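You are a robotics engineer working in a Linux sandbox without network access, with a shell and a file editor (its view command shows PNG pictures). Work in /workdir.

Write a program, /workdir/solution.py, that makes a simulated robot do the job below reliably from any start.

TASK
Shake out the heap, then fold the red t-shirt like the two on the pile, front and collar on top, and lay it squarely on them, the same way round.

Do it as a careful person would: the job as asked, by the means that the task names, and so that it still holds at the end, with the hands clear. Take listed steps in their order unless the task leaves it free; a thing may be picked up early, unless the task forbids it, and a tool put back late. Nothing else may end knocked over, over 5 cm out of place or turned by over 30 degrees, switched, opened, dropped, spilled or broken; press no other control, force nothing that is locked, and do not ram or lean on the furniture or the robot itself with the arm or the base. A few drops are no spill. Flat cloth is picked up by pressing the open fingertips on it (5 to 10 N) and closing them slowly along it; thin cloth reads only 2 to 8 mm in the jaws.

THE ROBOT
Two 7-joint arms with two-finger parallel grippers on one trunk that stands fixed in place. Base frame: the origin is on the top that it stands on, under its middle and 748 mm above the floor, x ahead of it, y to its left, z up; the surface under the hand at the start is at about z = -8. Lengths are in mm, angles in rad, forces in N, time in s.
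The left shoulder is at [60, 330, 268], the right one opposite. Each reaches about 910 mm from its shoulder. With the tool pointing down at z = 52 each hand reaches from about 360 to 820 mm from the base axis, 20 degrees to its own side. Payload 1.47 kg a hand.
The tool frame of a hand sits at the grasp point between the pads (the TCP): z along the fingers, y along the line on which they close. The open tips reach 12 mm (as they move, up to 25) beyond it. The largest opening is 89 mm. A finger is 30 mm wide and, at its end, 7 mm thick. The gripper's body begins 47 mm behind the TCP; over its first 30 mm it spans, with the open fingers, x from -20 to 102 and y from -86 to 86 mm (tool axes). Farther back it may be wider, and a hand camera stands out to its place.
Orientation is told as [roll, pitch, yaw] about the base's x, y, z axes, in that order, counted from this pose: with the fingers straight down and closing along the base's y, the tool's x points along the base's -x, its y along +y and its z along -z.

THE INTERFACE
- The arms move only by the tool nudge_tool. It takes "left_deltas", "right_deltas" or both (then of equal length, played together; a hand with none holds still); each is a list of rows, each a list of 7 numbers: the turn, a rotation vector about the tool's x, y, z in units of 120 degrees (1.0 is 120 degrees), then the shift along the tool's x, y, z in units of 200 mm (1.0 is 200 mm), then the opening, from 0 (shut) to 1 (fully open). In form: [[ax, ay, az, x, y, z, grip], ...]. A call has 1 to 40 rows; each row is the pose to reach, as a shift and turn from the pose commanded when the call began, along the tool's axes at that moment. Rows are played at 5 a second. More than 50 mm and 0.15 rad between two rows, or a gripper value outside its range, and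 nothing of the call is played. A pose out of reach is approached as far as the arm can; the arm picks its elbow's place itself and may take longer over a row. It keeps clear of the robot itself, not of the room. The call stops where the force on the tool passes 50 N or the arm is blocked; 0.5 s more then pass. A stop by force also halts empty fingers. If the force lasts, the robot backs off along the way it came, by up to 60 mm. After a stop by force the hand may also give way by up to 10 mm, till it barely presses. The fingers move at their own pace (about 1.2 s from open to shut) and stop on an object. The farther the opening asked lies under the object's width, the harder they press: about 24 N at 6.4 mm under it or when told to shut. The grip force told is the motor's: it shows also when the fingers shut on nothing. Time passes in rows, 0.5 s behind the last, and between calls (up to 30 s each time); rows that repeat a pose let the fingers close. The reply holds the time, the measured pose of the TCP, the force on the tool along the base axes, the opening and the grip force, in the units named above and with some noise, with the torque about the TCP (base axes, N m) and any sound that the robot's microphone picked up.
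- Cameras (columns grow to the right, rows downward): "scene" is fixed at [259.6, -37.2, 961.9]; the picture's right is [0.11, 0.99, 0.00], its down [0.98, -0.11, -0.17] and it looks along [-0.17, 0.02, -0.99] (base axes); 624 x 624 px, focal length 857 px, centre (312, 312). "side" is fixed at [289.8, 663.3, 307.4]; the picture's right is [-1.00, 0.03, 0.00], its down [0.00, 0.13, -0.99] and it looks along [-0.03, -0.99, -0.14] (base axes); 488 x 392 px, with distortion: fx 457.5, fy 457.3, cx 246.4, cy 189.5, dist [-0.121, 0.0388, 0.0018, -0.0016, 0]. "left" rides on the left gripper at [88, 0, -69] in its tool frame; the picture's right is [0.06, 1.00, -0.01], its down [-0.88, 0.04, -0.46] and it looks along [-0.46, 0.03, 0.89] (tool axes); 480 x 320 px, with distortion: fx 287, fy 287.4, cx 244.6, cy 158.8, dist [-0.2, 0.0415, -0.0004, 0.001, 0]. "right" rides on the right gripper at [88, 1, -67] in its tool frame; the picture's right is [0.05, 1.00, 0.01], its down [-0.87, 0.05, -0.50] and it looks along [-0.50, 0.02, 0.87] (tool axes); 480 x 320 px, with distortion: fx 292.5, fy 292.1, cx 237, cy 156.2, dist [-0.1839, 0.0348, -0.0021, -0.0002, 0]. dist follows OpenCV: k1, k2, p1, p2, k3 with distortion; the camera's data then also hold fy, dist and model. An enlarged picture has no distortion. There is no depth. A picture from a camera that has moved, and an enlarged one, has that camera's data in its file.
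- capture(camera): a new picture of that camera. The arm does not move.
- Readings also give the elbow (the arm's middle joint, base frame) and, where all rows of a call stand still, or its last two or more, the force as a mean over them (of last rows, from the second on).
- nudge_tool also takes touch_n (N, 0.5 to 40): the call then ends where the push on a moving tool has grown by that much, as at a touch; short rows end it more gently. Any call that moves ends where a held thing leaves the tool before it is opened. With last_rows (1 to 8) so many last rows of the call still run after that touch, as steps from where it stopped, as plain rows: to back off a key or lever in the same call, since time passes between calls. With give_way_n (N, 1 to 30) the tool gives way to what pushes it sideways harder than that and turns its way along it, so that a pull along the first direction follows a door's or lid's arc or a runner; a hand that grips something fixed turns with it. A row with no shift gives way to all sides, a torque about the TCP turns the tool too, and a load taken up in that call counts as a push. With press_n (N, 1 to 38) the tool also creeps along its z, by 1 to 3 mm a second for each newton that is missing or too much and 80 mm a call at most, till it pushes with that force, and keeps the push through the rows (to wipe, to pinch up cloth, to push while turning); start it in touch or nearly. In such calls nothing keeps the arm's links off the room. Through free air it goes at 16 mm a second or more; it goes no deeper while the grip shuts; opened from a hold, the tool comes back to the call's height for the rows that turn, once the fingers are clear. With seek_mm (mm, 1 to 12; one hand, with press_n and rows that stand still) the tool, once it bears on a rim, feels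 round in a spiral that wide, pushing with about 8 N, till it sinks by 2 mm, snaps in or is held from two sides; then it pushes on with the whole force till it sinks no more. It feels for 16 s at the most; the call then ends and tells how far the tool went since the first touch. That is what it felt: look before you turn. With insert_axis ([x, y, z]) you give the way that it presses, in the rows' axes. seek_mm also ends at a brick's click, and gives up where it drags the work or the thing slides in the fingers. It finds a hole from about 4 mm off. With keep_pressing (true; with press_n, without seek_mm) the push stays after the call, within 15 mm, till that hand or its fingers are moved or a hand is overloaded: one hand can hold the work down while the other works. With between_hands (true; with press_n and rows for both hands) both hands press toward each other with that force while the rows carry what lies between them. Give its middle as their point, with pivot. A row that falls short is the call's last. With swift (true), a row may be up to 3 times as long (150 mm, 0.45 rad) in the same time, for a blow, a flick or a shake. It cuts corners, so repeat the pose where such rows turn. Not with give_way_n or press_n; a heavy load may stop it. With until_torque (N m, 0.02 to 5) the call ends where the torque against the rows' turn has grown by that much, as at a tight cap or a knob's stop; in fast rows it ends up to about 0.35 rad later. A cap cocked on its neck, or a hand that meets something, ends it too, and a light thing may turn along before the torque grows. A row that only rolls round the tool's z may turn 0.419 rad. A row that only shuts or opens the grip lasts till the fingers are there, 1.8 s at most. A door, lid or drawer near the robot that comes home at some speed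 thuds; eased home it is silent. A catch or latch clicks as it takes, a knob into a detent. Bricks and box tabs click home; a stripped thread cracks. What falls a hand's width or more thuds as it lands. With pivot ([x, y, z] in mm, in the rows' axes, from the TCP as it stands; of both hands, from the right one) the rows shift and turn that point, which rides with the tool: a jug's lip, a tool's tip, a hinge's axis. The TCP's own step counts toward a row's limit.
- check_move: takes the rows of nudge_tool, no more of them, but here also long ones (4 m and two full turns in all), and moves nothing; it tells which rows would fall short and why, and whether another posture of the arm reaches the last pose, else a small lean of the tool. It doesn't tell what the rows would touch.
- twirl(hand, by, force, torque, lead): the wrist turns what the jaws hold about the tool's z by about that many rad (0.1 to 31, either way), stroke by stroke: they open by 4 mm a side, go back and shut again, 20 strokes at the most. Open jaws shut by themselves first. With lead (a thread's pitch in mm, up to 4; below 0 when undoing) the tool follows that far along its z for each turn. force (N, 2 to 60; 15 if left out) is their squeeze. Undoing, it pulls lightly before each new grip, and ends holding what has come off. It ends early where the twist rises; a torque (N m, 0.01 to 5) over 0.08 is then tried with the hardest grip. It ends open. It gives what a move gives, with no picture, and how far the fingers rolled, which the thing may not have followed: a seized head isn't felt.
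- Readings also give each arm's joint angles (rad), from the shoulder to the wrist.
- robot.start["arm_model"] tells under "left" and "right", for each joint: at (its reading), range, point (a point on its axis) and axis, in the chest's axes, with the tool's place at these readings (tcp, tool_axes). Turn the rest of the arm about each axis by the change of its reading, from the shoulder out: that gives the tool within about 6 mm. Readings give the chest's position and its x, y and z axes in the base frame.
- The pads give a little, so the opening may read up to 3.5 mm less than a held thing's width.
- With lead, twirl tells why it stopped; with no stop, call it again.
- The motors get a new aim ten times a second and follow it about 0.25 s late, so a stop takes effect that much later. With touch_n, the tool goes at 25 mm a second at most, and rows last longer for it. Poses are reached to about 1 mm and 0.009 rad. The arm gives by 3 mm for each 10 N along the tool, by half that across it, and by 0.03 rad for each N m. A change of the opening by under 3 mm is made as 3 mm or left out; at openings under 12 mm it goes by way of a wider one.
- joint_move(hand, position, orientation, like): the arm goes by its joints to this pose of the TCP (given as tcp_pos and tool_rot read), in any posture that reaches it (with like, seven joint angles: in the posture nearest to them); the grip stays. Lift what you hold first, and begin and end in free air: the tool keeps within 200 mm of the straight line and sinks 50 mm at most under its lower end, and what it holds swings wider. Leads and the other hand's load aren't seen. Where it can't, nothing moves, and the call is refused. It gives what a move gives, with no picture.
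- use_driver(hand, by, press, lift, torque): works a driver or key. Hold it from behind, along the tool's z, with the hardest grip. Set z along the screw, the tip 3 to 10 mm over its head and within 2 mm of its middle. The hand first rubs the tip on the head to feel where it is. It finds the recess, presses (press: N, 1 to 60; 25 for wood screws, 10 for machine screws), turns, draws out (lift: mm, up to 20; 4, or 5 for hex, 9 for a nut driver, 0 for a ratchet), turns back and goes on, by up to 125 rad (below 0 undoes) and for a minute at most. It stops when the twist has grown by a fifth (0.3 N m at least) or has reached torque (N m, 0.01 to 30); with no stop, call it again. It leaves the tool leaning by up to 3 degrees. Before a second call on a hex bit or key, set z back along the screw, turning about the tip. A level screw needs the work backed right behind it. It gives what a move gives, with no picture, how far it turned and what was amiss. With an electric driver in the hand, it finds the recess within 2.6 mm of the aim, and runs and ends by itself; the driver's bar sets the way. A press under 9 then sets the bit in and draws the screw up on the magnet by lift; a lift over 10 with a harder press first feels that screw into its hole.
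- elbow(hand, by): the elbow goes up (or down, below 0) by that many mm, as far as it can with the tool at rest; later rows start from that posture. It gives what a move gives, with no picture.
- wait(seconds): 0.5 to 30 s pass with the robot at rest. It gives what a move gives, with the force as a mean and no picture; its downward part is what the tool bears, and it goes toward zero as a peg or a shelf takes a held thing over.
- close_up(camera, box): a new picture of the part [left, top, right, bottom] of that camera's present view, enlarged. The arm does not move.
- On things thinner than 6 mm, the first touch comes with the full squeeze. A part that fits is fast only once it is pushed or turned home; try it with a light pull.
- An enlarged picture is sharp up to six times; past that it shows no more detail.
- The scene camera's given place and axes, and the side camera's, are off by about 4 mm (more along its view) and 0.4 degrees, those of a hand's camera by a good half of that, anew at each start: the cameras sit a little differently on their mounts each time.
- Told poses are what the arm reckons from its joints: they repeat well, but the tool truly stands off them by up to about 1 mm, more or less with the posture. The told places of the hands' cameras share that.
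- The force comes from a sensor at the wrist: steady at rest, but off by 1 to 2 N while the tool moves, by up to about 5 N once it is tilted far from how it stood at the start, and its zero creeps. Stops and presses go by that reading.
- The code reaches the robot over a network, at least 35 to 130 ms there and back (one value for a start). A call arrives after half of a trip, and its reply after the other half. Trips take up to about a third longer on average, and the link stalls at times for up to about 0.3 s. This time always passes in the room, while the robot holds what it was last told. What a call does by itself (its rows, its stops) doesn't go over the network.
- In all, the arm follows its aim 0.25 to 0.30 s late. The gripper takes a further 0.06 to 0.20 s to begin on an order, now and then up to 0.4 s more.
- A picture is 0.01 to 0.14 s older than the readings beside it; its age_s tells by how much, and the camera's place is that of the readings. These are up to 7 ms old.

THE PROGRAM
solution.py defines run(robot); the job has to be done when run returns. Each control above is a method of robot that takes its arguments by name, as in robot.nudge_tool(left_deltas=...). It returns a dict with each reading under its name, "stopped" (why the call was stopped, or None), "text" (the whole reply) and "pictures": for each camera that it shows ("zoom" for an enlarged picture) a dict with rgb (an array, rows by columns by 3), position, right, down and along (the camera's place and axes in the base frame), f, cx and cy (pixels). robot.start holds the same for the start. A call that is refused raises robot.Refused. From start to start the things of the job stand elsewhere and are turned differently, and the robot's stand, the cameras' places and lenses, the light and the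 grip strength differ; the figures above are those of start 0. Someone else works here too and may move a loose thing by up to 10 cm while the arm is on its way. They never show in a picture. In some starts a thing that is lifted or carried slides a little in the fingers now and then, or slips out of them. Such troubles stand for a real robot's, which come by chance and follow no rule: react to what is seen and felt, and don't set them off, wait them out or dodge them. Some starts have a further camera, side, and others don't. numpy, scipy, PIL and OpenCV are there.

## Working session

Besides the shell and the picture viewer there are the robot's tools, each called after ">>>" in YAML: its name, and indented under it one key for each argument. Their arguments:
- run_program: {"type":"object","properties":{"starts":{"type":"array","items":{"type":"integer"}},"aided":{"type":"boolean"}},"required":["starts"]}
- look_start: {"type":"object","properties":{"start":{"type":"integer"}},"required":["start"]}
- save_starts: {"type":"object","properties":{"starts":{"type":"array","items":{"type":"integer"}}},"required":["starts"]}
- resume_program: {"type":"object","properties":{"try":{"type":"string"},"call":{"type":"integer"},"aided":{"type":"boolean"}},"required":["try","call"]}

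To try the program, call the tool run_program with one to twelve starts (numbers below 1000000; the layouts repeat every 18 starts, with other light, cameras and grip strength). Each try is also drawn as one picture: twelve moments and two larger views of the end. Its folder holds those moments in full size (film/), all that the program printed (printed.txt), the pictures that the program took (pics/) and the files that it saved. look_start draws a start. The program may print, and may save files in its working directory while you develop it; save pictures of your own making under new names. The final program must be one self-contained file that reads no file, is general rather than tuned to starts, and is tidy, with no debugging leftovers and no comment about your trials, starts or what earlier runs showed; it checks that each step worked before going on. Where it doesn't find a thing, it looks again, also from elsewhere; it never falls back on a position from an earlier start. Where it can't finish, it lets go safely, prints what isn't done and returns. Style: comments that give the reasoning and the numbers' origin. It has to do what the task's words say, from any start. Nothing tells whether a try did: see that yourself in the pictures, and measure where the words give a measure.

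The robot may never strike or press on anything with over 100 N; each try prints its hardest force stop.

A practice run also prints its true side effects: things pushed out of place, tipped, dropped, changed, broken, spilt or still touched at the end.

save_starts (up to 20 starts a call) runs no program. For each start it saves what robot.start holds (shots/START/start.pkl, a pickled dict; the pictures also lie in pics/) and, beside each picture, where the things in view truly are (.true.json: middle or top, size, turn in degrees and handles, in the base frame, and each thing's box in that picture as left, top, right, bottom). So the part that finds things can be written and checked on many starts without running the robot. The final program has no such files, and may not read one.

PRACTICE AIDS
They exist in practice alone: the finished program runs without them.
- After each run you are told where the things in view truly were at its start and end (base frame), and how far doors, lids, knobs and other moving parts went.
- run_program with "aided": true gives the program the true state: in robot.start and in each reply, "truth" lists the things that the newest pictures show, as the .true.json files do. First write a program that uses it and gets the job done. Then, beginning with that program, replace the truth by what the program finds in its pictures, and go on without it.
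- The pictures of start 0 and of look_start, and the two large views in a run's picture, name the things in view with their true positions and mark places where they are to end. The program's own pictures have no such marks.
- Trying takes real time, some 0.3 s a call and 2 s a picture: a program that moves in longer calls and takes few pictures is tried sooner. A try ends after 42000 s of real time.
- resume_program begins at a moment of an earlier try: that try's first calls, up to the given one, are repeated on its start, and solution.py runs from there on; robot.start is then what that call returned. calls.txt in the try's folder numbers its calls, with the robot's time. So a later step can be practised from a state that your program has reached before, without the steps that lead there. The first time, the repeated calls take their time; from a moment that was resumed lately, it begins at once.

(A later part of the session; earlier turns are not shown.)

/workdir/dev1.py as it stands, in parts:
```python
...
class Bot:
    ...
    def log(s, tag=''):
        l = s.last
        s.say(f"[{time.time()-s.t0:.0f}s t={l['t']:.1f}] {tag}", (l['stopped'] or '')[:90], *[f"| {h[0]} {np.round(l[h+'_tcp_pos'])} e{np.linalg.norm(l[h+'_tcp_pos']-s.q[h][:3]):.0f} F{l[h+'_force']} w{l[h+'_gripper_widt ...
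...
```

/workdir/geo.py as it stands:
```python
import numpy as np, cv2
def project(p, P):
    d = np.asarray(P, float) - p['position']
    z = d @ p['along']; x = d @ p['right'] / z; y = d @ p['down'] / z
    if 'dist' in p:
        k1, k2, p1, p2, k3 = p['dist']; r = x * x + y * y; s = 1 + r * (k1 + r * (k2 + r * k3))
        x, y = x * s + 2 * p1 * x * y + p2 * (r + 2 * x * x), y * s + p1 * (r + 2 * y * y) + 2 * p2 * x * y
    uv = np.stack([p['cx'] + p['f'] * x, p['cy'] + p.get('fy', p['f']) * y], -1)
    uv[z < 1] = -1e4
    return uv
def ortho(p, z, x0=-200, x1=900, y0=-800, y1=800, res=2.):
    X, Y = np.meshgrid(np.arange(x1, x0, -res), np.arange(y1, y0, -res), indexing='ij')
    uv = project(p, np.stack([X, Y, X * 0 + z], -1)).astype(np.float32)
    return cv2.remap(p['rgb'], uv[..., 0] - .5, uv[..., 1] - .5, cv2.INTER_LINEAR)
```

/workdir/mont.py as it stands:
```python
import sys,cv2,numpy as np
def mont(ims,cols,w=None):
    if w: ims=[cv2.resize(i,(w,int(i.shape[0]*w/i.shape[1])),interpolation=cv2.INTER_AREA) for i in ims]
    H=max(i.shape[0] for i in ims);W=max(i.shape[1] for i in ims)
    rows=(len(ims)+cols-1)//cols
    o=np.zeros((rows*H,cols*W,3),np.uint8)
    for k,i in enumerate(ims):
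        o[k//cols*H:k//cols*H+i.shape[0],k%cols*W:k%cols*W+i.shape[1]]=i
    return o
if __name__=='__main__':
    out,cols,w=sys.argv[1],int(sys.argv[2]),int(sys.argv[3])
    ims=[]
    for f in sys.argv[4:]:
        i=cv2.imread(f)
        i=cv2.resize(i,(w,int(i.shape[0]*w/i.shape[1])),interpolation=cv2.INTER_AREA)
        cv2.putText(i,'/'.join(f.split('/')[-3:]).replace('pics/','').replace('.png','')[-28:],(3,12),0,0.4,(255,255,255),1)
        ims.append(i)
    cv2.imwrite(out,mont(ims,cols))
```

>>> run_program:
  starts: [36,37,38,40,41,42,43,44,45,47,48,53]
  aided: true

```text
start 36: the program ran to its end; ended at 313 s after 146 calls; force stops 0; side effects: none; picture: runs/014_start36/film.png
truly, at the start (base frame, mm): red t-shirt middle [292.0, -71.0, 24.0], its own corners (two of the hem, then the upper outer ends) [[213.0, -69.0, -6.0], [286.0, -67.0, -6.0], [333.0, -174.0, -7.0], [244.0, 10.0, -7.0]], the middle of its top edge [374.0, -101.0, -3.0], 21% lying open; red banana plug middle [291.0, -321.0, -2.0], turned -57.0 degrees; red banana plug middle [386.0, -384.0, -2.0], turned -71.0 degrees; folded yellow t-shirt middle [295.0, 369.0, 22.0]; folded blue t-shirt middle [293.0, 377.0, 2.0]; red patch lead middle [261.0, -406.0, -5.0]; blue banana plug middle [309.0, -474.0, -2.0], turned -50.0 degrees; blue banana plug middle [390.0, -551.0, -2.0], turned -64.0 degrees
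truly, at the end (base frame, mm): red t-shirt middle [281.0, 373.0, 42.0], its own corners (two of the hem, then the upper outer ends) [[280.0, 452.0, 37.0], [359.0, 423.0, 38.0], [362.0, 371.0, 43.0], [270.0, 413.0, 42.0]], the middle of its top edge [316.0, 497.0, 30.0], 29% lying open; folded yellow t-shirt middle [294.0, 368.0, 20.0]; blue patch lead middle [271.0, -569.0, -5.0]; blue banana plug middle [309.0, -474.0, -2.0], turned -50.0 degrees; blue banana plug middle [390.0, -551.0, -2.0], turned -64.0 degrees; folded blue t-shirt middle [293.0, 377.0, 1.0]; door bolt middle [540.0, 702.0, 472.0], slid to 0.0 (shut 0.0, open 40.0); red patch lead middle [261.0, -406.0, -5.0]; red banana plug middle [386.0, -384.0, -2.0], turned -71.0 degrees
truly, parts that move: door bolt slides from 0 (shut) to 40 (open) mm: 0 at the start, 0 to 0 on the way, 0 at the end
edges [21.  8. 24. -5.] size 182 238 turn 8.0 over 6 rough 4.9 True
The red shirt lies folded on the pile.

start 37: the program ran to its end; ended at 195 s after 97 calls; force stops 0; side effects: none; picture: runs/014_start37/film.png
truly, at the start (base frame, mm): red t-shirt middle [157.0, 69.0, 32.0], its own corners (two of the hem, then the upper outer ends) [[237.0, 67.0, 1.0], [164.0, 65.0, 1.0], [116.0, 171.0, 1.0], [206.0, -13.0, 1.0]], the middle of its top edge [76.0, 98.0, 5.0], 21% lying open; folded yellow t-shirt middle [368.0, -347.0, 30.0]; folded blue t-shirt middle [363.0, -354.0, 10.0]; red patch lead middle [259.0, 418.0, 3.0]; red banana plug middle [192.0, 395.0, 6.0], turned 136.0 degrees
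truly, at the end (base frame, mm): red t-shirt middle [302.0, 9.0, 6.0], its own corners (two of the hem, then the upper outer ends) [[65.0, 102.0, 5.0], [214.0, 222.0, 12.0], [389.0, -31.0, 24.0], [231.0, -156.0, 7.0]], the middle of its top edge [449.0, -124.0, 1.0], 70% lying open
Starting over: stopped in row 3 (right hand): the arm was blocked (upper arm on something outside); the commanded pose is now the measured one.
The red shirt is not folded and on the pile: the shirt could not be folded.

start 38: the program ran to its end; ended at 280 s after 144 calls; force stops 0; side effects: none; picture: runs/014_start38/film.png
truly, at the start (base frame, mm): red t-shirt middle [357.0, 120.0, 24.0], its own corners (two of the hem, then the upper outer ends) [[278.0, 116.0, -7.0], [351.0, 123.0, -7.0], [406.0, 20.0, -7.0], [303.0, 197.0, -7.0]], the middle of its top edge [441.0, 96.0, -3.0], 20% lying open; folded yellow t-shirt middle [318.0, 461.0, 22.0]; folded blue t-shirt middle [322.0, 468.0, 2.0]; red banana plug middle [415.0, -272.0, -2.0], turned -101.0 degrees; red banana plug middle [344.0, -275.0, -2.0], turned -22.0 degrees
truly, at the end (base frame, mm): red t-shirt middle [325.0, 457.0, 47.0], its own corners (two of the hem, then the upper outer ends) [[399.0, 509.0, 38.0], [370.0, 415.0, 34.0], [359.0, 405.0, 52.0], [363.0, 500.0, 46.0]], the middle of its top edge [443.0, 479.0, 13.0], 28% lying open; folded yellow t-shirt middle [317.0, 460.0, 21.0]; folded blue t-shirt middle [322.0, 468.0, 1.0]; blue banana plug middle [341.0, -430.0, -2.0], turned -93.0 degrees; blue patch lead middle [244.0, -396.0, -5.0]; blue banana plug middle [344.0, -372.0, -2.0], turned -93.0 degrees; wiring chart middle [610.0, -582.0, 125.0], turned -93.0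 degrees
edges [19. -6. -6. 10.] size 179 230 turn -2.0 over 7 rough 7.4 False
The shirt is on the pile, but its collar does not show.

start 40: the program ran to its end; ended at 319 s after 162 calls; force stops 0; side effects: none; picture: runs/014_start40/film.png
truly, at the start (base frame, mm): red t-shirt middle [355.0, -35.0, 22.0], its own corners (two of the hem, then the upper outer ends) [[285.0, -72.0, -8.0], [347.0, -35.0, -8.0], [441.0, -104.0, -8.0], [272.0, 12.0, -8.0]], the middle of its top edge [440.0, -20.0, -4.0], 20% lying open; folded yellow t-shirt middle [354.0, 171.0, 20.0]; red banana plug middle [334.0, -396.0, -4.0], turned -42.0 degrees; red banana plug middle [357.0, -442.0, -4.0], turned -24.0 degrees; folded blue t-shirt middle [358.0, 178.0, 0.0]; blue banana plug middle [382.0, -532.0, -4.0], turned -89.0 degrees; red patch lead middle [275.0, -485.0, -7.0]; blue banana plug middle [383.0, -590.0, -4.0], turned -89.0 degrees; blue patch lead middle [284.0, -564.0, -7.0]
truly, at the end (base frame, mm): red t-shirt middle [373.0, 172.0, 41.0], its own corners (two of the hem, then the upper outer ends) [[429.0, 235.0, 33.0], [446.0, 137.0, 39.0], [417.0, 130.0, 49.0], [425.0, 174.0, 34.0]], the middle of its top edge [477.0, 165.0, 4.0], 27% lying open; folded yellow t-shirt middle [352.0, 171.0, 19.0]; blue patch lead middle [284.0, -564.0, -7.0]; red patch lead middle [275.0, -485.0, -7.0]; blue banana plug middle [382.0, -532.0, -4.0], turned -89.0 degrees; folded blue t-shirt middle [358.0, 178.0, 0.0]; blue banana plug middle [383.0, -590.0, -4.0], turned -89.0 degrees; red banana plug middle [357.0, -442.0, -4.0], turned -24.0 degrees; red banana plug middle [334.0, -396.0, -4.0], turned -42.0 degrees
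Trying again: an arm fell short.
edges [ 22. -16.   4.   8.] size 185 224 turn -2.0 over 5 rough 5.9 False
The shirt is on the pile, but its collar does not show.

start 41: the program ran to its end; ended at 274 s after 144 calls; force stops 0; side effects: none; picture: runs/014_start41/film.png
truly, at the start (base frame, mm): red t-shirt middle [367.0, 34.0, 31.0], its own corners (two of the hem, then the upper outer ends) [[289.0, 52.0, 1.0], [361.0, 39.0, 1.0], [385.0, -75.0, 0.0], [336.0, 123.0, 0.0]], the middle of its top edge [440.0, -12.0, 5.0], 21% lying open; red banana plug middle [352.0, -314.0, 5.0], turned -99.0 degrees; folded yellow t-shirt middle [419.0, 327.0, 29.0]; red banana plug middle [302.0, -393.0, 5.0], turned -100.0 degrees; folded blue t-shirt middle [427.0, 329.0, 9.0]; red patch lead middle [234.0, -328.0, 2.0]; blue banana plug middle [330.0, -478.0, 5.0], turned -96.0 degrees; blue banana plug middle [324.0, -536.0, 5.0], turned -96.0 degrees
truly, at the end (base frame, mm): red t-shirt middle [424.0, 316.0, 53.0], its own corners (two of the hem, then the upper outer ends) [[503.0, 306.0, 53.0], [464.0, 250.0, 44.0], [441.0, 244.0, 55.0], [473.0, 333.0, 52.0]], the middle of its top edge [517.0, 247.0, 22.0], 26% lying open; folded yellow t-shirt middle [419.0, 327.0, 28.0]; blue banana plug middle [324.0, -536.0, 5.0], turned -96.0 degrees; blue banana plug middle [330.0, -478.0, 5.0], turned -96.0 degrees; folded blue t-shirt middle [427.0, 329.0, 9.0]; blue patch lead middle [228.0, -497.0, 2.0]; red banana plug middle [302.0, -393.0, 5.0], turned -100.0 degrees; wiring chart middle [583.0, -703.0, 132.0], turned -96.0 degrees
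edges [ 20. -13. -12.  10.] size 173 224 turn -2.0 over 4 rough 5.6 False
The shirt is on the pile, but its collar does not show.

start 42: the program ran to its end; ended at 692 s after 300 calls; force stops 0; side effects: ts pile was pushed out of place; picture: runs/014_start42/film.png
truly, at the start (base frame, mm): red t-shirt middle [376.0, -197.0, 27.0], its own corners (two of the hem, then the upper outer ends) [[300.0, -175.0, -3.0], [371.0, -192.0, -3.0], [390.0, -307.0, -3.0], [349.0, -107.0, -3.0]], the middle of its top edge [447.0, -247.0, 1.0], 21% lying open; red banana plug middle [383.0, -487.0, 2.0], turned -104.0 degrees; red banana plug middle [397.0, -528.0, 1.0], turned -96.0 degrees; red patch lead middle [293.0, -496.0, -2.0]; folded yellow t-shirt middle [263.0, 139.0, 26.0]; folded blue t-shirt middle [269.0, 133.0, 6.0]; blue banana plug middle [366.0, -643.0, 2.0], turned -50.0 degrees; blue banana plug middle [274.0, -571.0, 1.0], turned -36.0 degrees; blue patch lead middle [253.0, -676.0, -2.0]
truly, at the end (base frame, mm): red t-shirt middle [291.0, 59.0, 41.0], its own corners (two of the hem, then the upper outer ends) [[341.0, -4.0, 18.0], [237.0, 20.0, 34.0], [274.0, -11.0, 24.0], [281.0, 12.0, 30.0]], the middle of its top edge [288.0, -61.0, -3.0], 29% lying open; folded yellow t-shirt middle [287.0, 82.0, 19.0]; blue banana plug middle [274.0, -571.0, 1.0], turned -36.0 degrees; red patch lead middle [293.0, -496.0, -2.0]; folded blue t-shirt middle [272.0, 128.0, 5.0]; red banana plug middle [397.0, -528.0, 1.0], turned -96.0 degrees; red banana plug middle [383.0, -487.0, 2.0], turned -104.0 degrees; blue banana plug middle [366.0, -643.0, 2.0], turned -50.0 degrees; blue patch lead middle [253.0, -676.0, -2.0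]
Trying again: a pinch came up empty.
Trying again: a pinch came up empty.
Trying again: an arm fell short.
Trying again: a pinch came up empty.
edges [ 38. -27.  13.  11.] size 196 222 turn 0.0 over 3 rough 5.5 False
The shirt is on the pile, but its edges are not on the pile's.

start 43: the program ran to its end; ended at 323 s after 164 calls; force stops 0; side effects: none; picture: runs/014_start43/film.png
truly, at the start (base frame, mm): red t-shirt middle [328.0, -42.0, 29.0], its own corners (two of the hem, then the upper outer ends) [[251.0, -61.0, -1.0], [321.0, -40.0, -1.0], [394.0, -131.0, -2.0], [260.0, 24.0, -2.0]], the middle of its top edge [415.0, -50.0, 2.0], 20% lying open; folded yellow t-shirt middle [294.0, 311.0, 27.0]; red banana plug middle [389.0, -391.0, 3.0], turned -101.0 degrees; folded blue t-shirt middle [299.0, 318.0, 7.0]; red banana plug middle [356.0, -409.0, 3.0], turned -77.0 degrees; red patch lead middle [277.0, -391.0, 0.0]; blue banana plug middle [405.0, -465.0, 3.0], turned -75.0 degrees; blue banana plug middle [413.0, -526.0, 3.0], turned -112.0 degrees; blue patch lead middle [315.0, -512.0, 0.0]
truly, at the end (base frame, mm): red t-shirt middle [300.0, 315.0, 51.0], its own corners (two of the hem, then the upper outer ends) [[364.0, 379.0, 43.0], [364.0, 263.0, 41.0], [349.0, 275.0, 53.0], [351.0, 330.0, 40.0]], the middle of its top edge [422.0, 326.0, 21.0], 28% lying open; folded yellow t-shirt middle [292.0, 311.0, 25.0]; blue patch lead middle [315.0, -512.0, 0.0]; folded blue t-shirt middle [299.0, 318.0, 6.0]; blue banana plug middle [413.0, -526.0, 3.0], turned -112.0 degrees; blue banana plug middle [405.0, -465.0, 3.0], turned -75.0 degrees; red banana plug middle [356.0, -409.0, 3.0], turned -77.0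 degrees; red patch lead middle [277.0, -391.0, 0.0]; red banana plug middle [389.0, -391.0, 3.0], turned -101.0 degrees
Trying again: an arm fell short.
edges [29. -2. 17.  3.] size 187 236 turn 1.0 over 10 rough 10.8 False
The shirt is on the pile, but its edges are not on the pile's.

start 44: the program ran to its end; ended at 275 s after 146 calls; force stops 0; side effects: none; picture: runs/014_start44/film.png
truly, at the start (base frame, mm): red t-shirt middle [196.0, 151.0, 24.0], its own corners (two of the hem, then the upper outer ends) [[276.0, 144.0, -6.0], [203.0, 146.0, -6.0], [161.0, 256.0, -7.0], [240.0, 67.0, -7.0]], the middle of its top edge [117.0, 185.0, -3.0], 21% lying open; red patch lead middle [235.0, 505.0, -5.0]; red banana plug middle [178.0, 461.0, -2.0], turned 87.0 degrees; blue banana plug middle [169.0, 585.0, -2.0], turned 115.0 degrees; red banana plug middle [115.0, 490.0, -2.0], turned 111.0 degrees; blue patch lead middle [221.0, 651.0, -5.0]; folded yellow t-shirt middle [286.0, -214.0, 22.0]
truly, at the end (base frame, mm): red t-shirt middle [364.0, 316.0, 21.0], its own corners (two of the hem, then the upper outer ends) [[384.0, 267.0, -4.0], [368.0, 344.0, -6.0], [309.0, 362.0, -5.0], [371.0, 325.0, 2.0]], the middle of its top edge [340.0, 292.0, -6.0], 18% lying open
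Starting over: stopped in row 7 (left hand): the arm was blocked (upper arm on something outside); the commanded pose is now the measured one.
The red shirt is not folded and on the pile: the shirt could not be folded.

start 45: the program ran to its end; ended at 686 s after 324 calls; force stops 0; side effects: ts pile was pushed out of place; picture: runs/014_start45/film.png
truly, at the start (base frame, mm): red t-shirt middle [286.0, 184.0, 29.0], its own corners (two of the hem, then the upper outer ends) [[365.0, 176.0, -1.0], [292.0, 180.0, -1.0], [253.0, 290.0, -2.0], [328.0, 100.0, -2.0]], the middle of its top edge [207.0, 220.0, 3.0], 21% lying open; red patch lead middle [288.0, 514.0, 0.0]; red banana plug middle [235.0, 588.0, 3.0], turned 56.0 degrees; red banana plug middle [167.0, 520.0, 3.0], turned 80.0 degrees; blue patch lead middle [329.0, 673.0, 0.0]; blue banana plug middle [247.0, 658.0, 3.0], turned 81.0 degrees; folded yellow t-shirt middle [177.0, -125.0, 27.0]; blue banana plug middle [218.0, 677.0, 3.0], turned 94.0 degrees; folded blue t-shirt middle [170.0, -120.0, 7.0]
truly, at the end (base frame, mm): red t-shirt middle [349.0, 50.0, 18.0], its own corners (two of the hem, then the upper outer ends) [[363.0, -84.0, 38.0], [292.0, 76.0, 28.0], [405.0, 307.0, 6.0], [332.0, -113.0, 18.0]], the middle of its top edge [394.0, 133.0, -1.0], 31% lying open; folded yellow t-shirt middle [247.0, -86.0, 18.0]; folded blue t-shirt middle [170.0, -115.0, 7.0]; red patch lead middle [310.0, 495.0, 0.0]; red banana plug middle [202.0, 480.0, 3.0], turned 81.0 degrees; red banana plug middle [241.0, 583.0, 3.0], turned 47.0 degrees
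Trying again: stopped in row 9 (left hand): the arm was blocked (upper arm on something outside); the commanded pose is now the measured one.
Trying again: stopped in row 11 (left hand): the arm was blocked (forearm on something outside); the commanded pose is now the measured one.
Trying again: stopped in row 12 (left hand): the arm was blocked (forearm on something outside); the commanded pose is now the measured one.
Trying again: stopped in row 12 (left hand): the arm was blocked (forearm on something outside); the commanded pose is now the measured one.
Trying again: an arm fell short.
Trying again: an arm fell short.
Trying again: stopped in row 9 (left hand): the arm was blocked (forearm on something outside); the commanded pose is now the measured one.
Trying again: stopped in row 9 (left hand): the arm was blocked (forearm on something outside); the commanded pose is now the measured one.
Trying again: an arm fell short.
Trying again: stopped in row 11 (left hand): the arm was blocked (forearm on something outside); the commanded pose is now the measured one.
Trying again: stopped in row 11 (left hand): the arm was blocked (forearm on something outside); the commanded pose is now the measured one.
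Trying again: stopped in row 12 (left hand): the arm was blocked (forearm on something outside); the commanded pose is now the measured one.
The red shirt is not folded and on the pile: the shirt would not lie flat.

start 47: the program ran to its end; ended at 166 s after 85 calls; force stops 1, the hardest at 50 N; side effects: none; picture: runs/014_start47/film.png
truly, at the start (base frame, mm): red t-shirt middle [363.0, -182.0, 27.0], its own corners (two of the hem, then the upper outer ends) [[285.0, -192.0, -3.0], [357.0, -179.0, -3.0], [419.0, -278.0, -3.0], [304.0, -109.0, -3.0]], the middle of its top edge [448.0, -200.0, 1.0], 20% lying open; red banana plug middle [322.0, -450.0, 1.0], turned -88.0 degrees; blue banana plug middle [358.0, -558.0, 1.0], turned -80.0 degrees; red banana plug middle [318.0, -507.0, 1.0], turned -82.0 degrees; blue banana plug middle [340.0, -622.0, 1.0], turned -87.0 degrees; red patch lead middle [222.0, -485.0, -2.0]; blue patch lead middle [251.0, -594.0, -2.0]; folded yellow t-shirt middle [269.0, 92.0, 25.0]; folded blue t-shirt middle [275.0, 98.0, 5.0]; wiring chart middle [594.0, -816.0, 128.0], turned -92.0 degrees
truly, at the end (base frame, mm): red t-shirt middle [479.0, -259.0, 0.0], its own corners (two of the hem, then the upper outer ends) [[312.0, -43.0, -3.0], [619.0, -35.0, 0.0], [687.0, -331.0, -3.0], [280.0, -358.0, 6.0]], the middle of its top edge [495.0, -453.0, -2.0], 94% lying open
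Starting over: stopped in row 5 (right hand): the force on the tool passed its limit at 50 N (the readings are from after the stop); the commanded pose is now the measured one.
The red shirt is not folded and on the pile: the shirt could not be folded.

start 48: the program ran to its end; ended at 315 s after 163 calls; force stops 0; side effects: none; picture: runs/014_start48/film.png
truly, at the start (base frame, mm): red t-shirt middle [386.0, -13.0, 25.0], its own corners (two of the hem, then the upper outer ends) [[308.0, -27.0, -6.0], [379.0, -10.0, -6.0], [447.0, -105.0, -6.0], [323.0, 57.0, -6.0]], the middle of its top edge [472.0, -26.0, -2.0], 21% lying open; folded yellow t-shirt middle [376.0, 313.0, 23.0]; red banana plug middle [460.0, -278.0, -1.0], turned -84.0 degrees; folded blue t-shirt middle [376.0, 321.0, 3.0]; red banana plug middle [471.0, -330.0, -1.0], turned -75.0 degrees; red patch lead middle [369.0, -322.0, -4.0]; blue banana plug middle [467.0, -447.0, -1.0], turned -114.0 degrees; blue patch lead middle [371.0, -445.0, -4.0]
truly, at the end (base frame, mm): red t-shirt middle [377.0, 323.0, 43.0], its own corners (two of the hem, then the upper outer ends) [[361.0, 449.0, 11.0], [453.0, 331.0, 36.0], [479.0, 304.0, 38.0], [391.0, 389.0, 40.0]], the middle of its top edge [468.0, 398.0, 14.0], 31% lying open; folded yellow t-shirt middle [374.0, 312.0, 21.0]; folded blue t-shirt middle [376.0, 321.0, 2.0]; blue patch lead middle [371.0, -445.0, -4.0]; blue banana plug middle [464.0, -497.0, -1.0], turned -102.0 degrees; blue banana plug middle [467.0, -447.0, -1.0], turned -114.0 degrees
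truly, parts that move: door bolt slides from 0 (shut) to 40 (open) mm: 0 at the start, 0 to 0 on the way, 0 at the end
Trying again: an arm fell short.
edges [22. -4. 28.  2.] size 203 238 turn 5.0 over 9 rough 12.4 False
The shirt is on the pile, but its edges are not on the pile's.

start 53: the program ran to its end; ended at 311 s after 151 calls; force stops 0; side effects: none; picture: runs/014_start53/film.png
truly, at the start (base frame, mm): red t-shirt middle [269.0, -62.0, 24.0], its own corners (two of the hem, then the upper outer ends) [[190.0, -56.0, -7.0], [263.0, -58.0, -7.0], [305.0, -167.0, -7.0], [225.0, 21.0, -7.0]], the middle of its top edge [350.0, -96.0, -3.0], 21% lying open; folded yellow t-shirt middle [341.0, 252.0, 22.0]; folded blue t-shirt middle [349.0, 249.0, 2.0]; red banana plug middle [300.0, -354.0, -2.0], turned -80.0 degrees; red banana plug middle [351.0, -381.0, -2.0], turned -56.0 degrees; red patch lead middle [242.0, -414.0, -5.0]
truly, at the end (base frame, mm): red t-shirt middle [346.0, 248.0, 46.0], its own corners (two of the hem, then the upper outer ends) [[405.0, 198.0, 43.0], [281.0, 142.0, 42.0], [381.0, 237.0, 55.0], [359.0, 235.0, 37.0]], the middle of its top edge [398.0, 138.0, 22.0], 29% lying open; folded yellow t-shirt middle [340.0, 252.0, 21.0]; blue banana plug middle [304.0, -546.0, -2.0], turned -52.0 degrees; blue banana plug middle [299.0, -481.0, -2.0], turned -70.0 degrees; blue patch lead middle [210.0, -543.0, -5.0]; folded blue t-shirt middle [349.0, 249.0, 2.0]; red patch lead middle [242.0, -414.0, -5.0]; red banana plug middle [351.0, -381.0, -2.0], turned -56.0 degrees; red banana plug middle [300.0, -354.0, -2.0], turned -80.0 degrees
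edges [20. -8.  4. 30.] size 197 234 turn -7.0 over 13 rough 13.5 False
The shirt is on the pile, but its edges are not on the pile's.
```

```bash
cd /workdir; grep END runs/014_*/log.txt | awk '{printf "%d ", $2}'; python3 - <<'EOF'
import pickle,glob,cv2,numpy as np
from mont import mont
ims=[]
for d in sorted(glob.glob('runs/014_*')):
    P=[p for p in pickle.load(open(d+'/pics.pkl','rb')) if p['tag'].startswith('final') and p['tag'].endswith('Z')]
    for p in P[:1]:
        im=np.ascontiguousarray(p['rgb'][:,50:430,::-1]); cv2.putText(im,d.split('start')[1],(3,14),0,.5,(255,255,255),1); ims.append(im)
cv2.imwrite('tmp/a.png',mont(ims,4))
EOF
```

```text
2193 1315 2077 2426 2113 3918 2393 1977 5235 1131 2377 2234 
```

View /workdir/tmp/a.png

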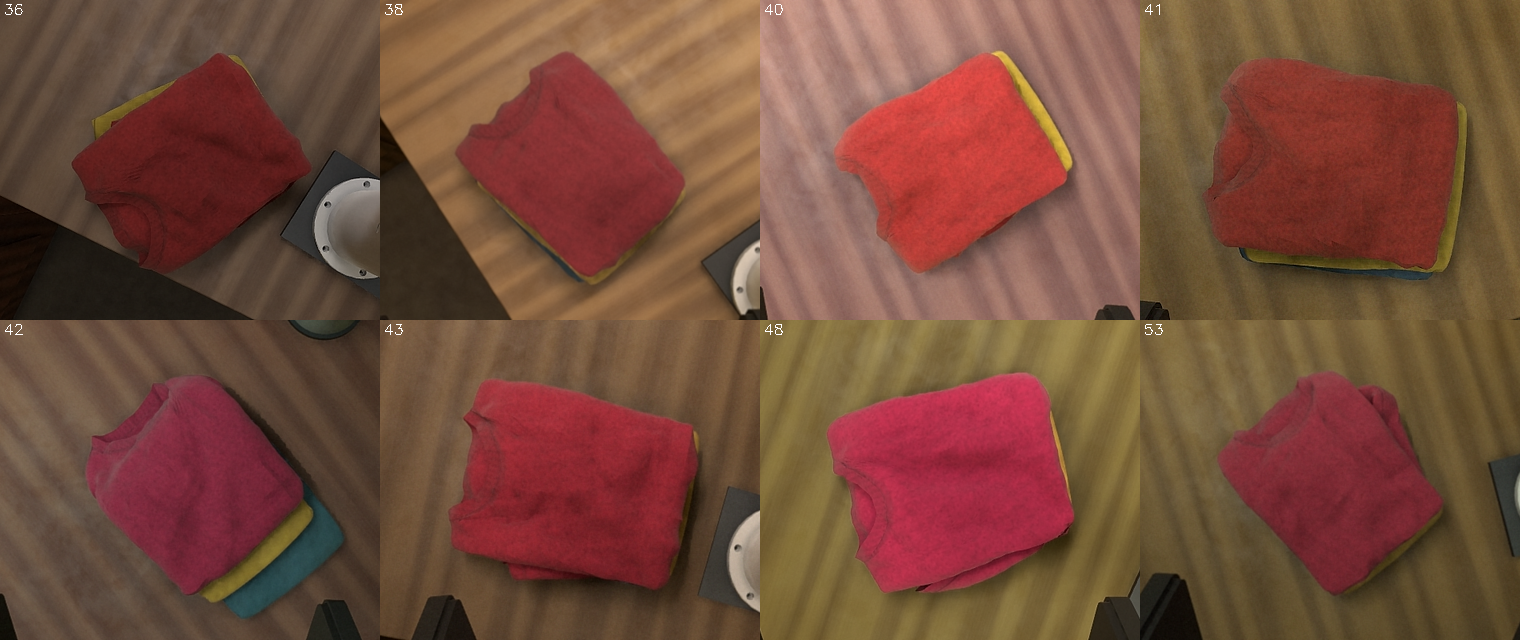

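```bash
cd /workdir && cat > st.py <<'EOF'
# st.py RUNGLOB [width] : one row per run, ortho views of every shirt look
import sys,pickle,glob,cv2,numpy as np
from geo import *; from mont import mont
w=int(sys.argv[2]) if len(sys.argv)>2 else 220; cols=int(sys.argv[3]) if len(sys.argv)>3 else 7
skip=(sys.argv[4] if len(sys.argv)>4 else '').split(',')
ims=[]
for d in sorted(sum((glob.glob(f'runs/{g}') for g in sys.argv[1].split(',')),[])):
    P=[p for p in pickle.load(open(d+'/pics.pkl','rb')) if p['who'].startswith('enlarge<shirt')][1:]
    P=[p for i,p in enumerate(P) if not (i and p['tag'].startswith('side') and P[i-1]['tag'].startswith('spread')) and p['tag'].split('_')[0] not in skip]
    for p in P:
        ray=p['along']+(240-p['cx'])/p['f']*p['right']+(160-p['cy'])/p['f']*p['down']; z=35 if 'final' in p['tag'] else 0
        c=p['position']+ray*(z-p['position'][2])/ray[2]; h=170 if p['tag'][:3] in('pac','fin') else 290
        im=np.ascontiguousarray(ortho(p,z,c[0]-h,c[0]+h,c[1]-h,c[1]+h,2*h/w)[:w,:w,::-1]); cv2.putText(im,f"{d.split('start')[1]} {p['tag'].split('_')[0]} {c[0]:.0f},{c[1]:.0f}",(3,12),0,.4,(255,255,255),1); ims.append(im)
    if len(sys.argv)<6: ims+=[np.zeros((w,w,3),np.uint8)]*(-len(ims)%cols)
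cv2.imwrite('tmp/a.png',mont(ims,cols))
EOF
cat > lg.sh <<'EOF'
#!/bin/bash
# lg.sh run pattern : condensed log
grep -E "${2:-^(room|opening|span|spreading|plan|body|neck|folding|expect|REFUSED)|stopped|short}" /workdir/runs/$1/log.txt | sed -E 's/np.float64//g; s/array//g; s/([0-9]\.[0-9]{2})[0-9]+/\1/g; s/([0-9]{2})\.[0-9]*/\1/g; s/[()]//g; s/ +/ /g; s/, /,/g' | cut -c1-${3:-230}
EOF
chmod +x lg.sh; python3 st.py '014_start3[68],014_start4[0138],014_start53' 215 7; ./lg.sh 014_start40
```

```text
[31s t=33] touch_bench<get_bearings<work stopped in row 22 right hand: the force on the tool changed by as much as was asked; the commanded | r [ 451 -340 15] F[-0.2,0.2,0.6] w39 el[ 168 -335 546] j7 2.4
room -8.93 744 pile [348 171] 8.62 177 217 25 stacking 13 69,-69,0,0,50
body None False False
opening 4.82 [ 529,-135],[-0.98,-0.17] 175
plan 3 {'left': [[266,13,-8.93,4.1,-0.0,-0.0,42],[211,19,-2.93,3.23,0.0,0.0,0.0]],'right': [[441,-100,-8.93,3.61,0.0,0.0,42],[283,-389,-2.93,2.74,0.35,-0.2,0.0]]}
[442s t=63] stretch<shake_out<spread<work stopped in row 15 left hand: the force on the tool changed by as much as was asked; the commanded | l [207 16 461] F[2.7,-1.5,-0.1] w4.0 el[ 31 369 562] j7 2.1 | r [ 569 -195 460] F[-3.0,1
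span 400
[509s t=65] shake<shake_out<spread<work | l [215 11 530] F[1.0,-0.6,-0.3] w4.0 el[ 56 328 566] j7 2.1 | r [ 560 -191 494] F[-1.3,0.3,-0.7] w3.5 el[ 256 -275 485] j7 -0.2 right hand out of reach,approached as far as the arm can: ro
body None False False
opening 5.85 [ 529,-135],[-0.98,-0.17] 369
plan 4 {'left': [[166,62,-8.93,4.22,-0.0,-0.0,42],[211,19,-2.93,3.32,0.0,0.0,0.0]],'right': [[518,-136,-8.93,3.88,0.0,0.0,42],[283,-389,-2.93,2.98,0.4,0.0,0.0]]}
[958s t=99] stretch<shake_out<spread<work stopped in row 10 right hand: the force on the tool changed by as much as was asked; the commanded | l [187 16 460] F[3.4,-1.8,-0.2] w4.0 el[ 27 378 560] j7 2.2 | r [ 563 -189 462] F[-3.1,
span 413
body [ 485,-124],[-0.99,-0.16],316,271,4.82,[281,269,270,270,270,269,270,268,270,273,271,265,276] False False
spreading False 55 [ 620,-217 ],[-0.98,0.17]
plan 4 {'left': [[447,11,-8.93,1.73,-0.0,0.0,38],[620,-72,-2.93,1.4,-0.1,0.17,0.0]],'right': [[496,-266,-8.93,4.87,-0.0,0.0,33],[578,-354,-2.93,4.54,0.0,0.0,0.0]]}
neckline -0.08 -21
body [ 617,-220],[-0.98,0.18],315,430,4.97,[357,373,387,396,409,429,422,419,430,410,398,381,361] True False
folding cost 51
expect 315 430 got [ 617 -219] [-0.99 0.16] 316 430 4.79 55
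plan 5 {'left': [[237,-342,-8.93,2.98,0.0,-0.0,45],[266,-171,-0.93,2.98,0.0,0.4,0.0]],'right': [[566,-361,-8.93,2.98,0.0,-0.0,32],[585,-253,-0.93,2.98,0.0,0.4,0.0]]}
expect 246 430 got [ 627 -187] [-0.98 0.19] 244 433 3.36 50
plan 4 {'left': [[306,26,-8.93,2.95,-0.0,0.0,48],[273,-139,-0.93,2.95,-0.0,-0.4,0.0]],'right': [[630,-65,-8.93,2.95,-0.29,0.06,32],[608,-182,-0.93,2.95,-0.2,-0.35,0.0]]}
expect 177 430 got [ 620 -222 ] [-0.98 0.19] 174 431 3.35 12
plan 25 {'left': [[622,-157,-6.93,4.53,0.08,0.44,36],[263,-89,11,4.53,0.0,0.4,0.0]],'right': [[599,-284,-6.93,1.38,0.0,0.0,37],[239,-216,11,1.38,0.2,0.35,0.0]]}
expect 177 218 got [ 417 -187] [-0.98 0.18] 177 223 5.01 7.10
plan 15 {'left': [[421,-117,-3.93,4.53,0.03,0.15,47],[278,231,37,4.86,0.1,-0.17,0.0]],'right': [[391,-254,-3.93,1.39,0.0,0.0,47],[299,92,37,1.72,-0.2,-0.35,0.0]]}
neckline 1.29 -15
```

View /workdir/tmp/a.png

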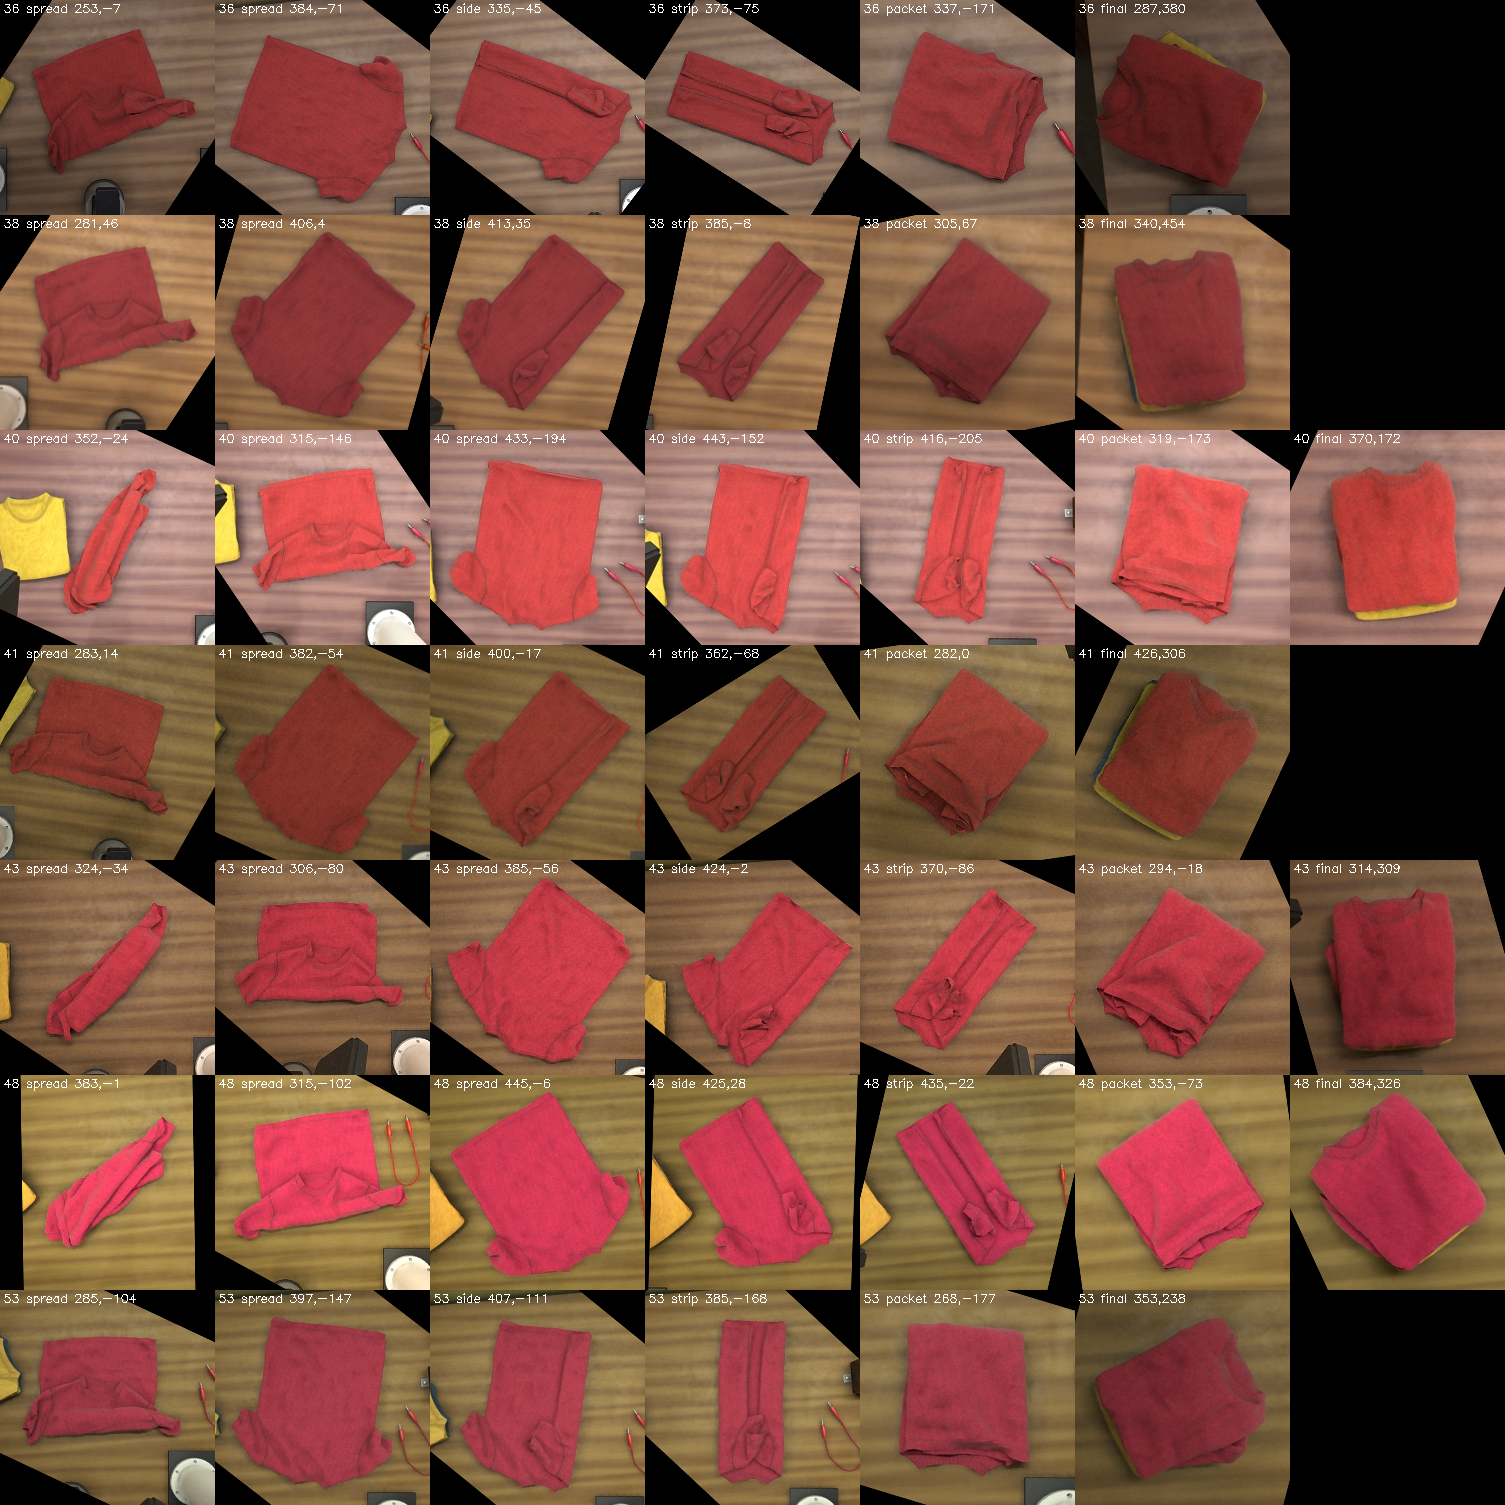

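```bash
cd /workdir && python3 st.py '014_start37,014_start4[247]' 190 8; for s in 37 44 47; do echo == $s; ./lg.sh 014_start$s '^(room|opening|span|spreading|plan|folding|REFUSED)|blocked|limit|short' 260; done
```

```text
== 37
room 0.40 616 pile [ 368 -351] -174 178 219 32 stacking 8.25 70,-70,0,0,50
opening 12 [187,0. ],[1.,0.] 178
plan 12 {'left': [[115,169,0.41,3.09,0.45,-0.02,42],[475,209,6.41,2.57,-0.2,0.0,0.0]],'right': [[210,-19,0.41,3.55,0.0,0.0,42],[475,-209,6.41,3.03,-0.2,0.0,0.0]]}
span 496
spreading False 70 [181,205],[ 0.64,-0.77]
plan 10 {'left': [[210,196,0.41,1.63,0.03,-0.45,33],[307,280,6.41,0.7,0.2,0.0,0.0]],'right': [[222,-90,0.41,4.77,0.0,-0.0,34],[83,96,6.41,3.84,0.1,0.17,0.0]]}
REFUSED joint_move reach<look<shirt<see<spread<work it found no way there; nothing moved
folding cost 51
plan 10 {'left': [[310,282,0.41,2.26,0.19,-0.23,34],[227,214,8.41,2.26,-0.0,-0.65,0.0]],'right': [[550,43,0.41,5.4,-0.19,0.23,44],[418,-64,8.41,5.4,-0.35,-0.2,0.0]]}
plan 11 {'left': [[260,-185,0.41,2.24,0.0,-0.0,45],[384,-87,8.41,2.24,0.35,0.2,0.0]],'right': [[69,94,0.41,2.24,-0.28,0.35,32],[159,166,8.41,2.24,0.35,0.2,0.0]]}
REFUSED joint_move reach<approach<pinch<turn_over<fold_side it found no way there; nothing moved
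[1305s t=183] reach<approach<pinch<turn_over<fold_side stopped in row 3 right hand: the arm was blocked upper arm on something outside; the commanded p | r [ 291 -506 379] F[0.2,-0.3,-0.6] w88 el[ -89 -515 447] j7 0.9
== 44
room -7.42 580 pile [ 289 -218] 173 177 217 25 stacking 13 69,-69,18,0,50
opening 19 [188,150 ],[1.,0.] 174
plan 18 {'left': [[162,251,-7.43,2.97,0.44,-0.08,42],[474,358,-1.43,2.5,-0.2,0.0,0.0]],'right': [[245,61,-7.43,6.68,0.0,0.0,42],[474,-58,-1.43,6.21,0.0,0.0,0.0]]}
span 392
spreading False 113 [162,45],[0.64,0.77]
plan 18 {'left': [[292,277,-7.43,1.53,-0.01,-0.3,34],[66,151,-1.43,2.44,0.56,-0.33,0.0]],'right': [[287,-1.89,-7.43,4.67,-0.0,-0.0,32],[286,-25,-1.43,5.59,0.1,-0.17,0.0]]}
folding cost 84
plan 8 {'left': [[227,430,-7.43,4.07,0.27,0.36,45],[358,332,0.57,4.07,0.35,-0.2,0.0]],'right': [[55,145,-7.43,4.07,-0.09,-0.12,35],[139,83,0.57,4.07,0.35,-0.2,0.0]]}
plan 8 {'left': [[519,218,-7.43,4.06,-0.27,-0.36,47],[392,316,0.57,4.06,-0.2,0.35,0.0]],'right': [[293,-27,-7.43,4.06,0.0,0.0,32],[205,40,0.57,4.06,-0.35,0.2,0.0]]}
plan 40 {'left': [[115,94,-5.43,2.5,0.12,-0.09,37],[332,385,12,2.5,0.0,0.65,0.0]],'right': [[219,13,-5.43,2.5,0.36,-0.27,38],[439,309,12,2.5,-0.1,-0.17,0.0]]}
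plan 23 {'left': [[239,261,-2.43,2.54,0.25,-0.17,48],[357,-155,37,1.46,0.35,0.2,0.0]],'right': [[355,182,-2.43,2.54,0.37,-0.25,47],[342,-294,37,1.46,0.56,-0.33,0.0]]}
[1865s t=257] follow<travel<stack<persist<work stopped in row 7 left hand: the arm was blocked upper arm on something outside; the commanded po | l [285 241 284] F[0.3,0.0,0.0] w7.3 el[-155 356 472] j7 -0.8 | r [360 121 286] F[0.6,-0.6,0.4] w7.3 el[ 103 -278 5
== 47
room -4.26 720 pile [265 90] -4.57 178 220 33 stacking 21 70,-70,0,0,50
opening 11 [ 541,-215],[-0.98,-0.17] 175
plan 5 {'left': [[295,-105,-4.27,3.78,-0.0,-0.0,42],[219,-59,1.73,3.28,0.0,0.0,0.0]],'right': [[418,-274,-4.27,3.28,0.0,0.0,42],[292,-471,1.73,2.78,0.2,0.0,0.0]]}
span 388
spreading False 432 [470 ,-32],[-0.,-1.]
plan 13 {'left': [[399,-56,-4.27,1.84,-0.0,0.0,32],[325,-58,1.73,3.14,-0.2,0.0,0.0]],'right': [[483,-329,-4.27,1.84,-0.0,0.0,34],[614,-50,1.73,3.14,-0.4,0.0,0.0]]}
folding cost 668
plan 604 {'left': [[622,-41,-4.27,1.6,-0.0,0.0,33],[507,-45,3.73,1.6,-0.4,0.0,0.0]],'right': [[666,-382,-4.27,1.6,-0.01,0.45,52],[495,-388,3.73,1.6,-0.35,-0.2,0.0]]}
[1122s t=154] approach<pinch<turn_over<fold_side<persi stopped in row 5 right hand: the force on the tool passed its limit at 50 N the readings are from | l [606 -40 105] F[-0.3,0.4,-1.8] w33 el[264 194 437] j7 -0.9 | r [ 649 -374 108] F[-0.5,0.0,-0.1] w52 el[
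```

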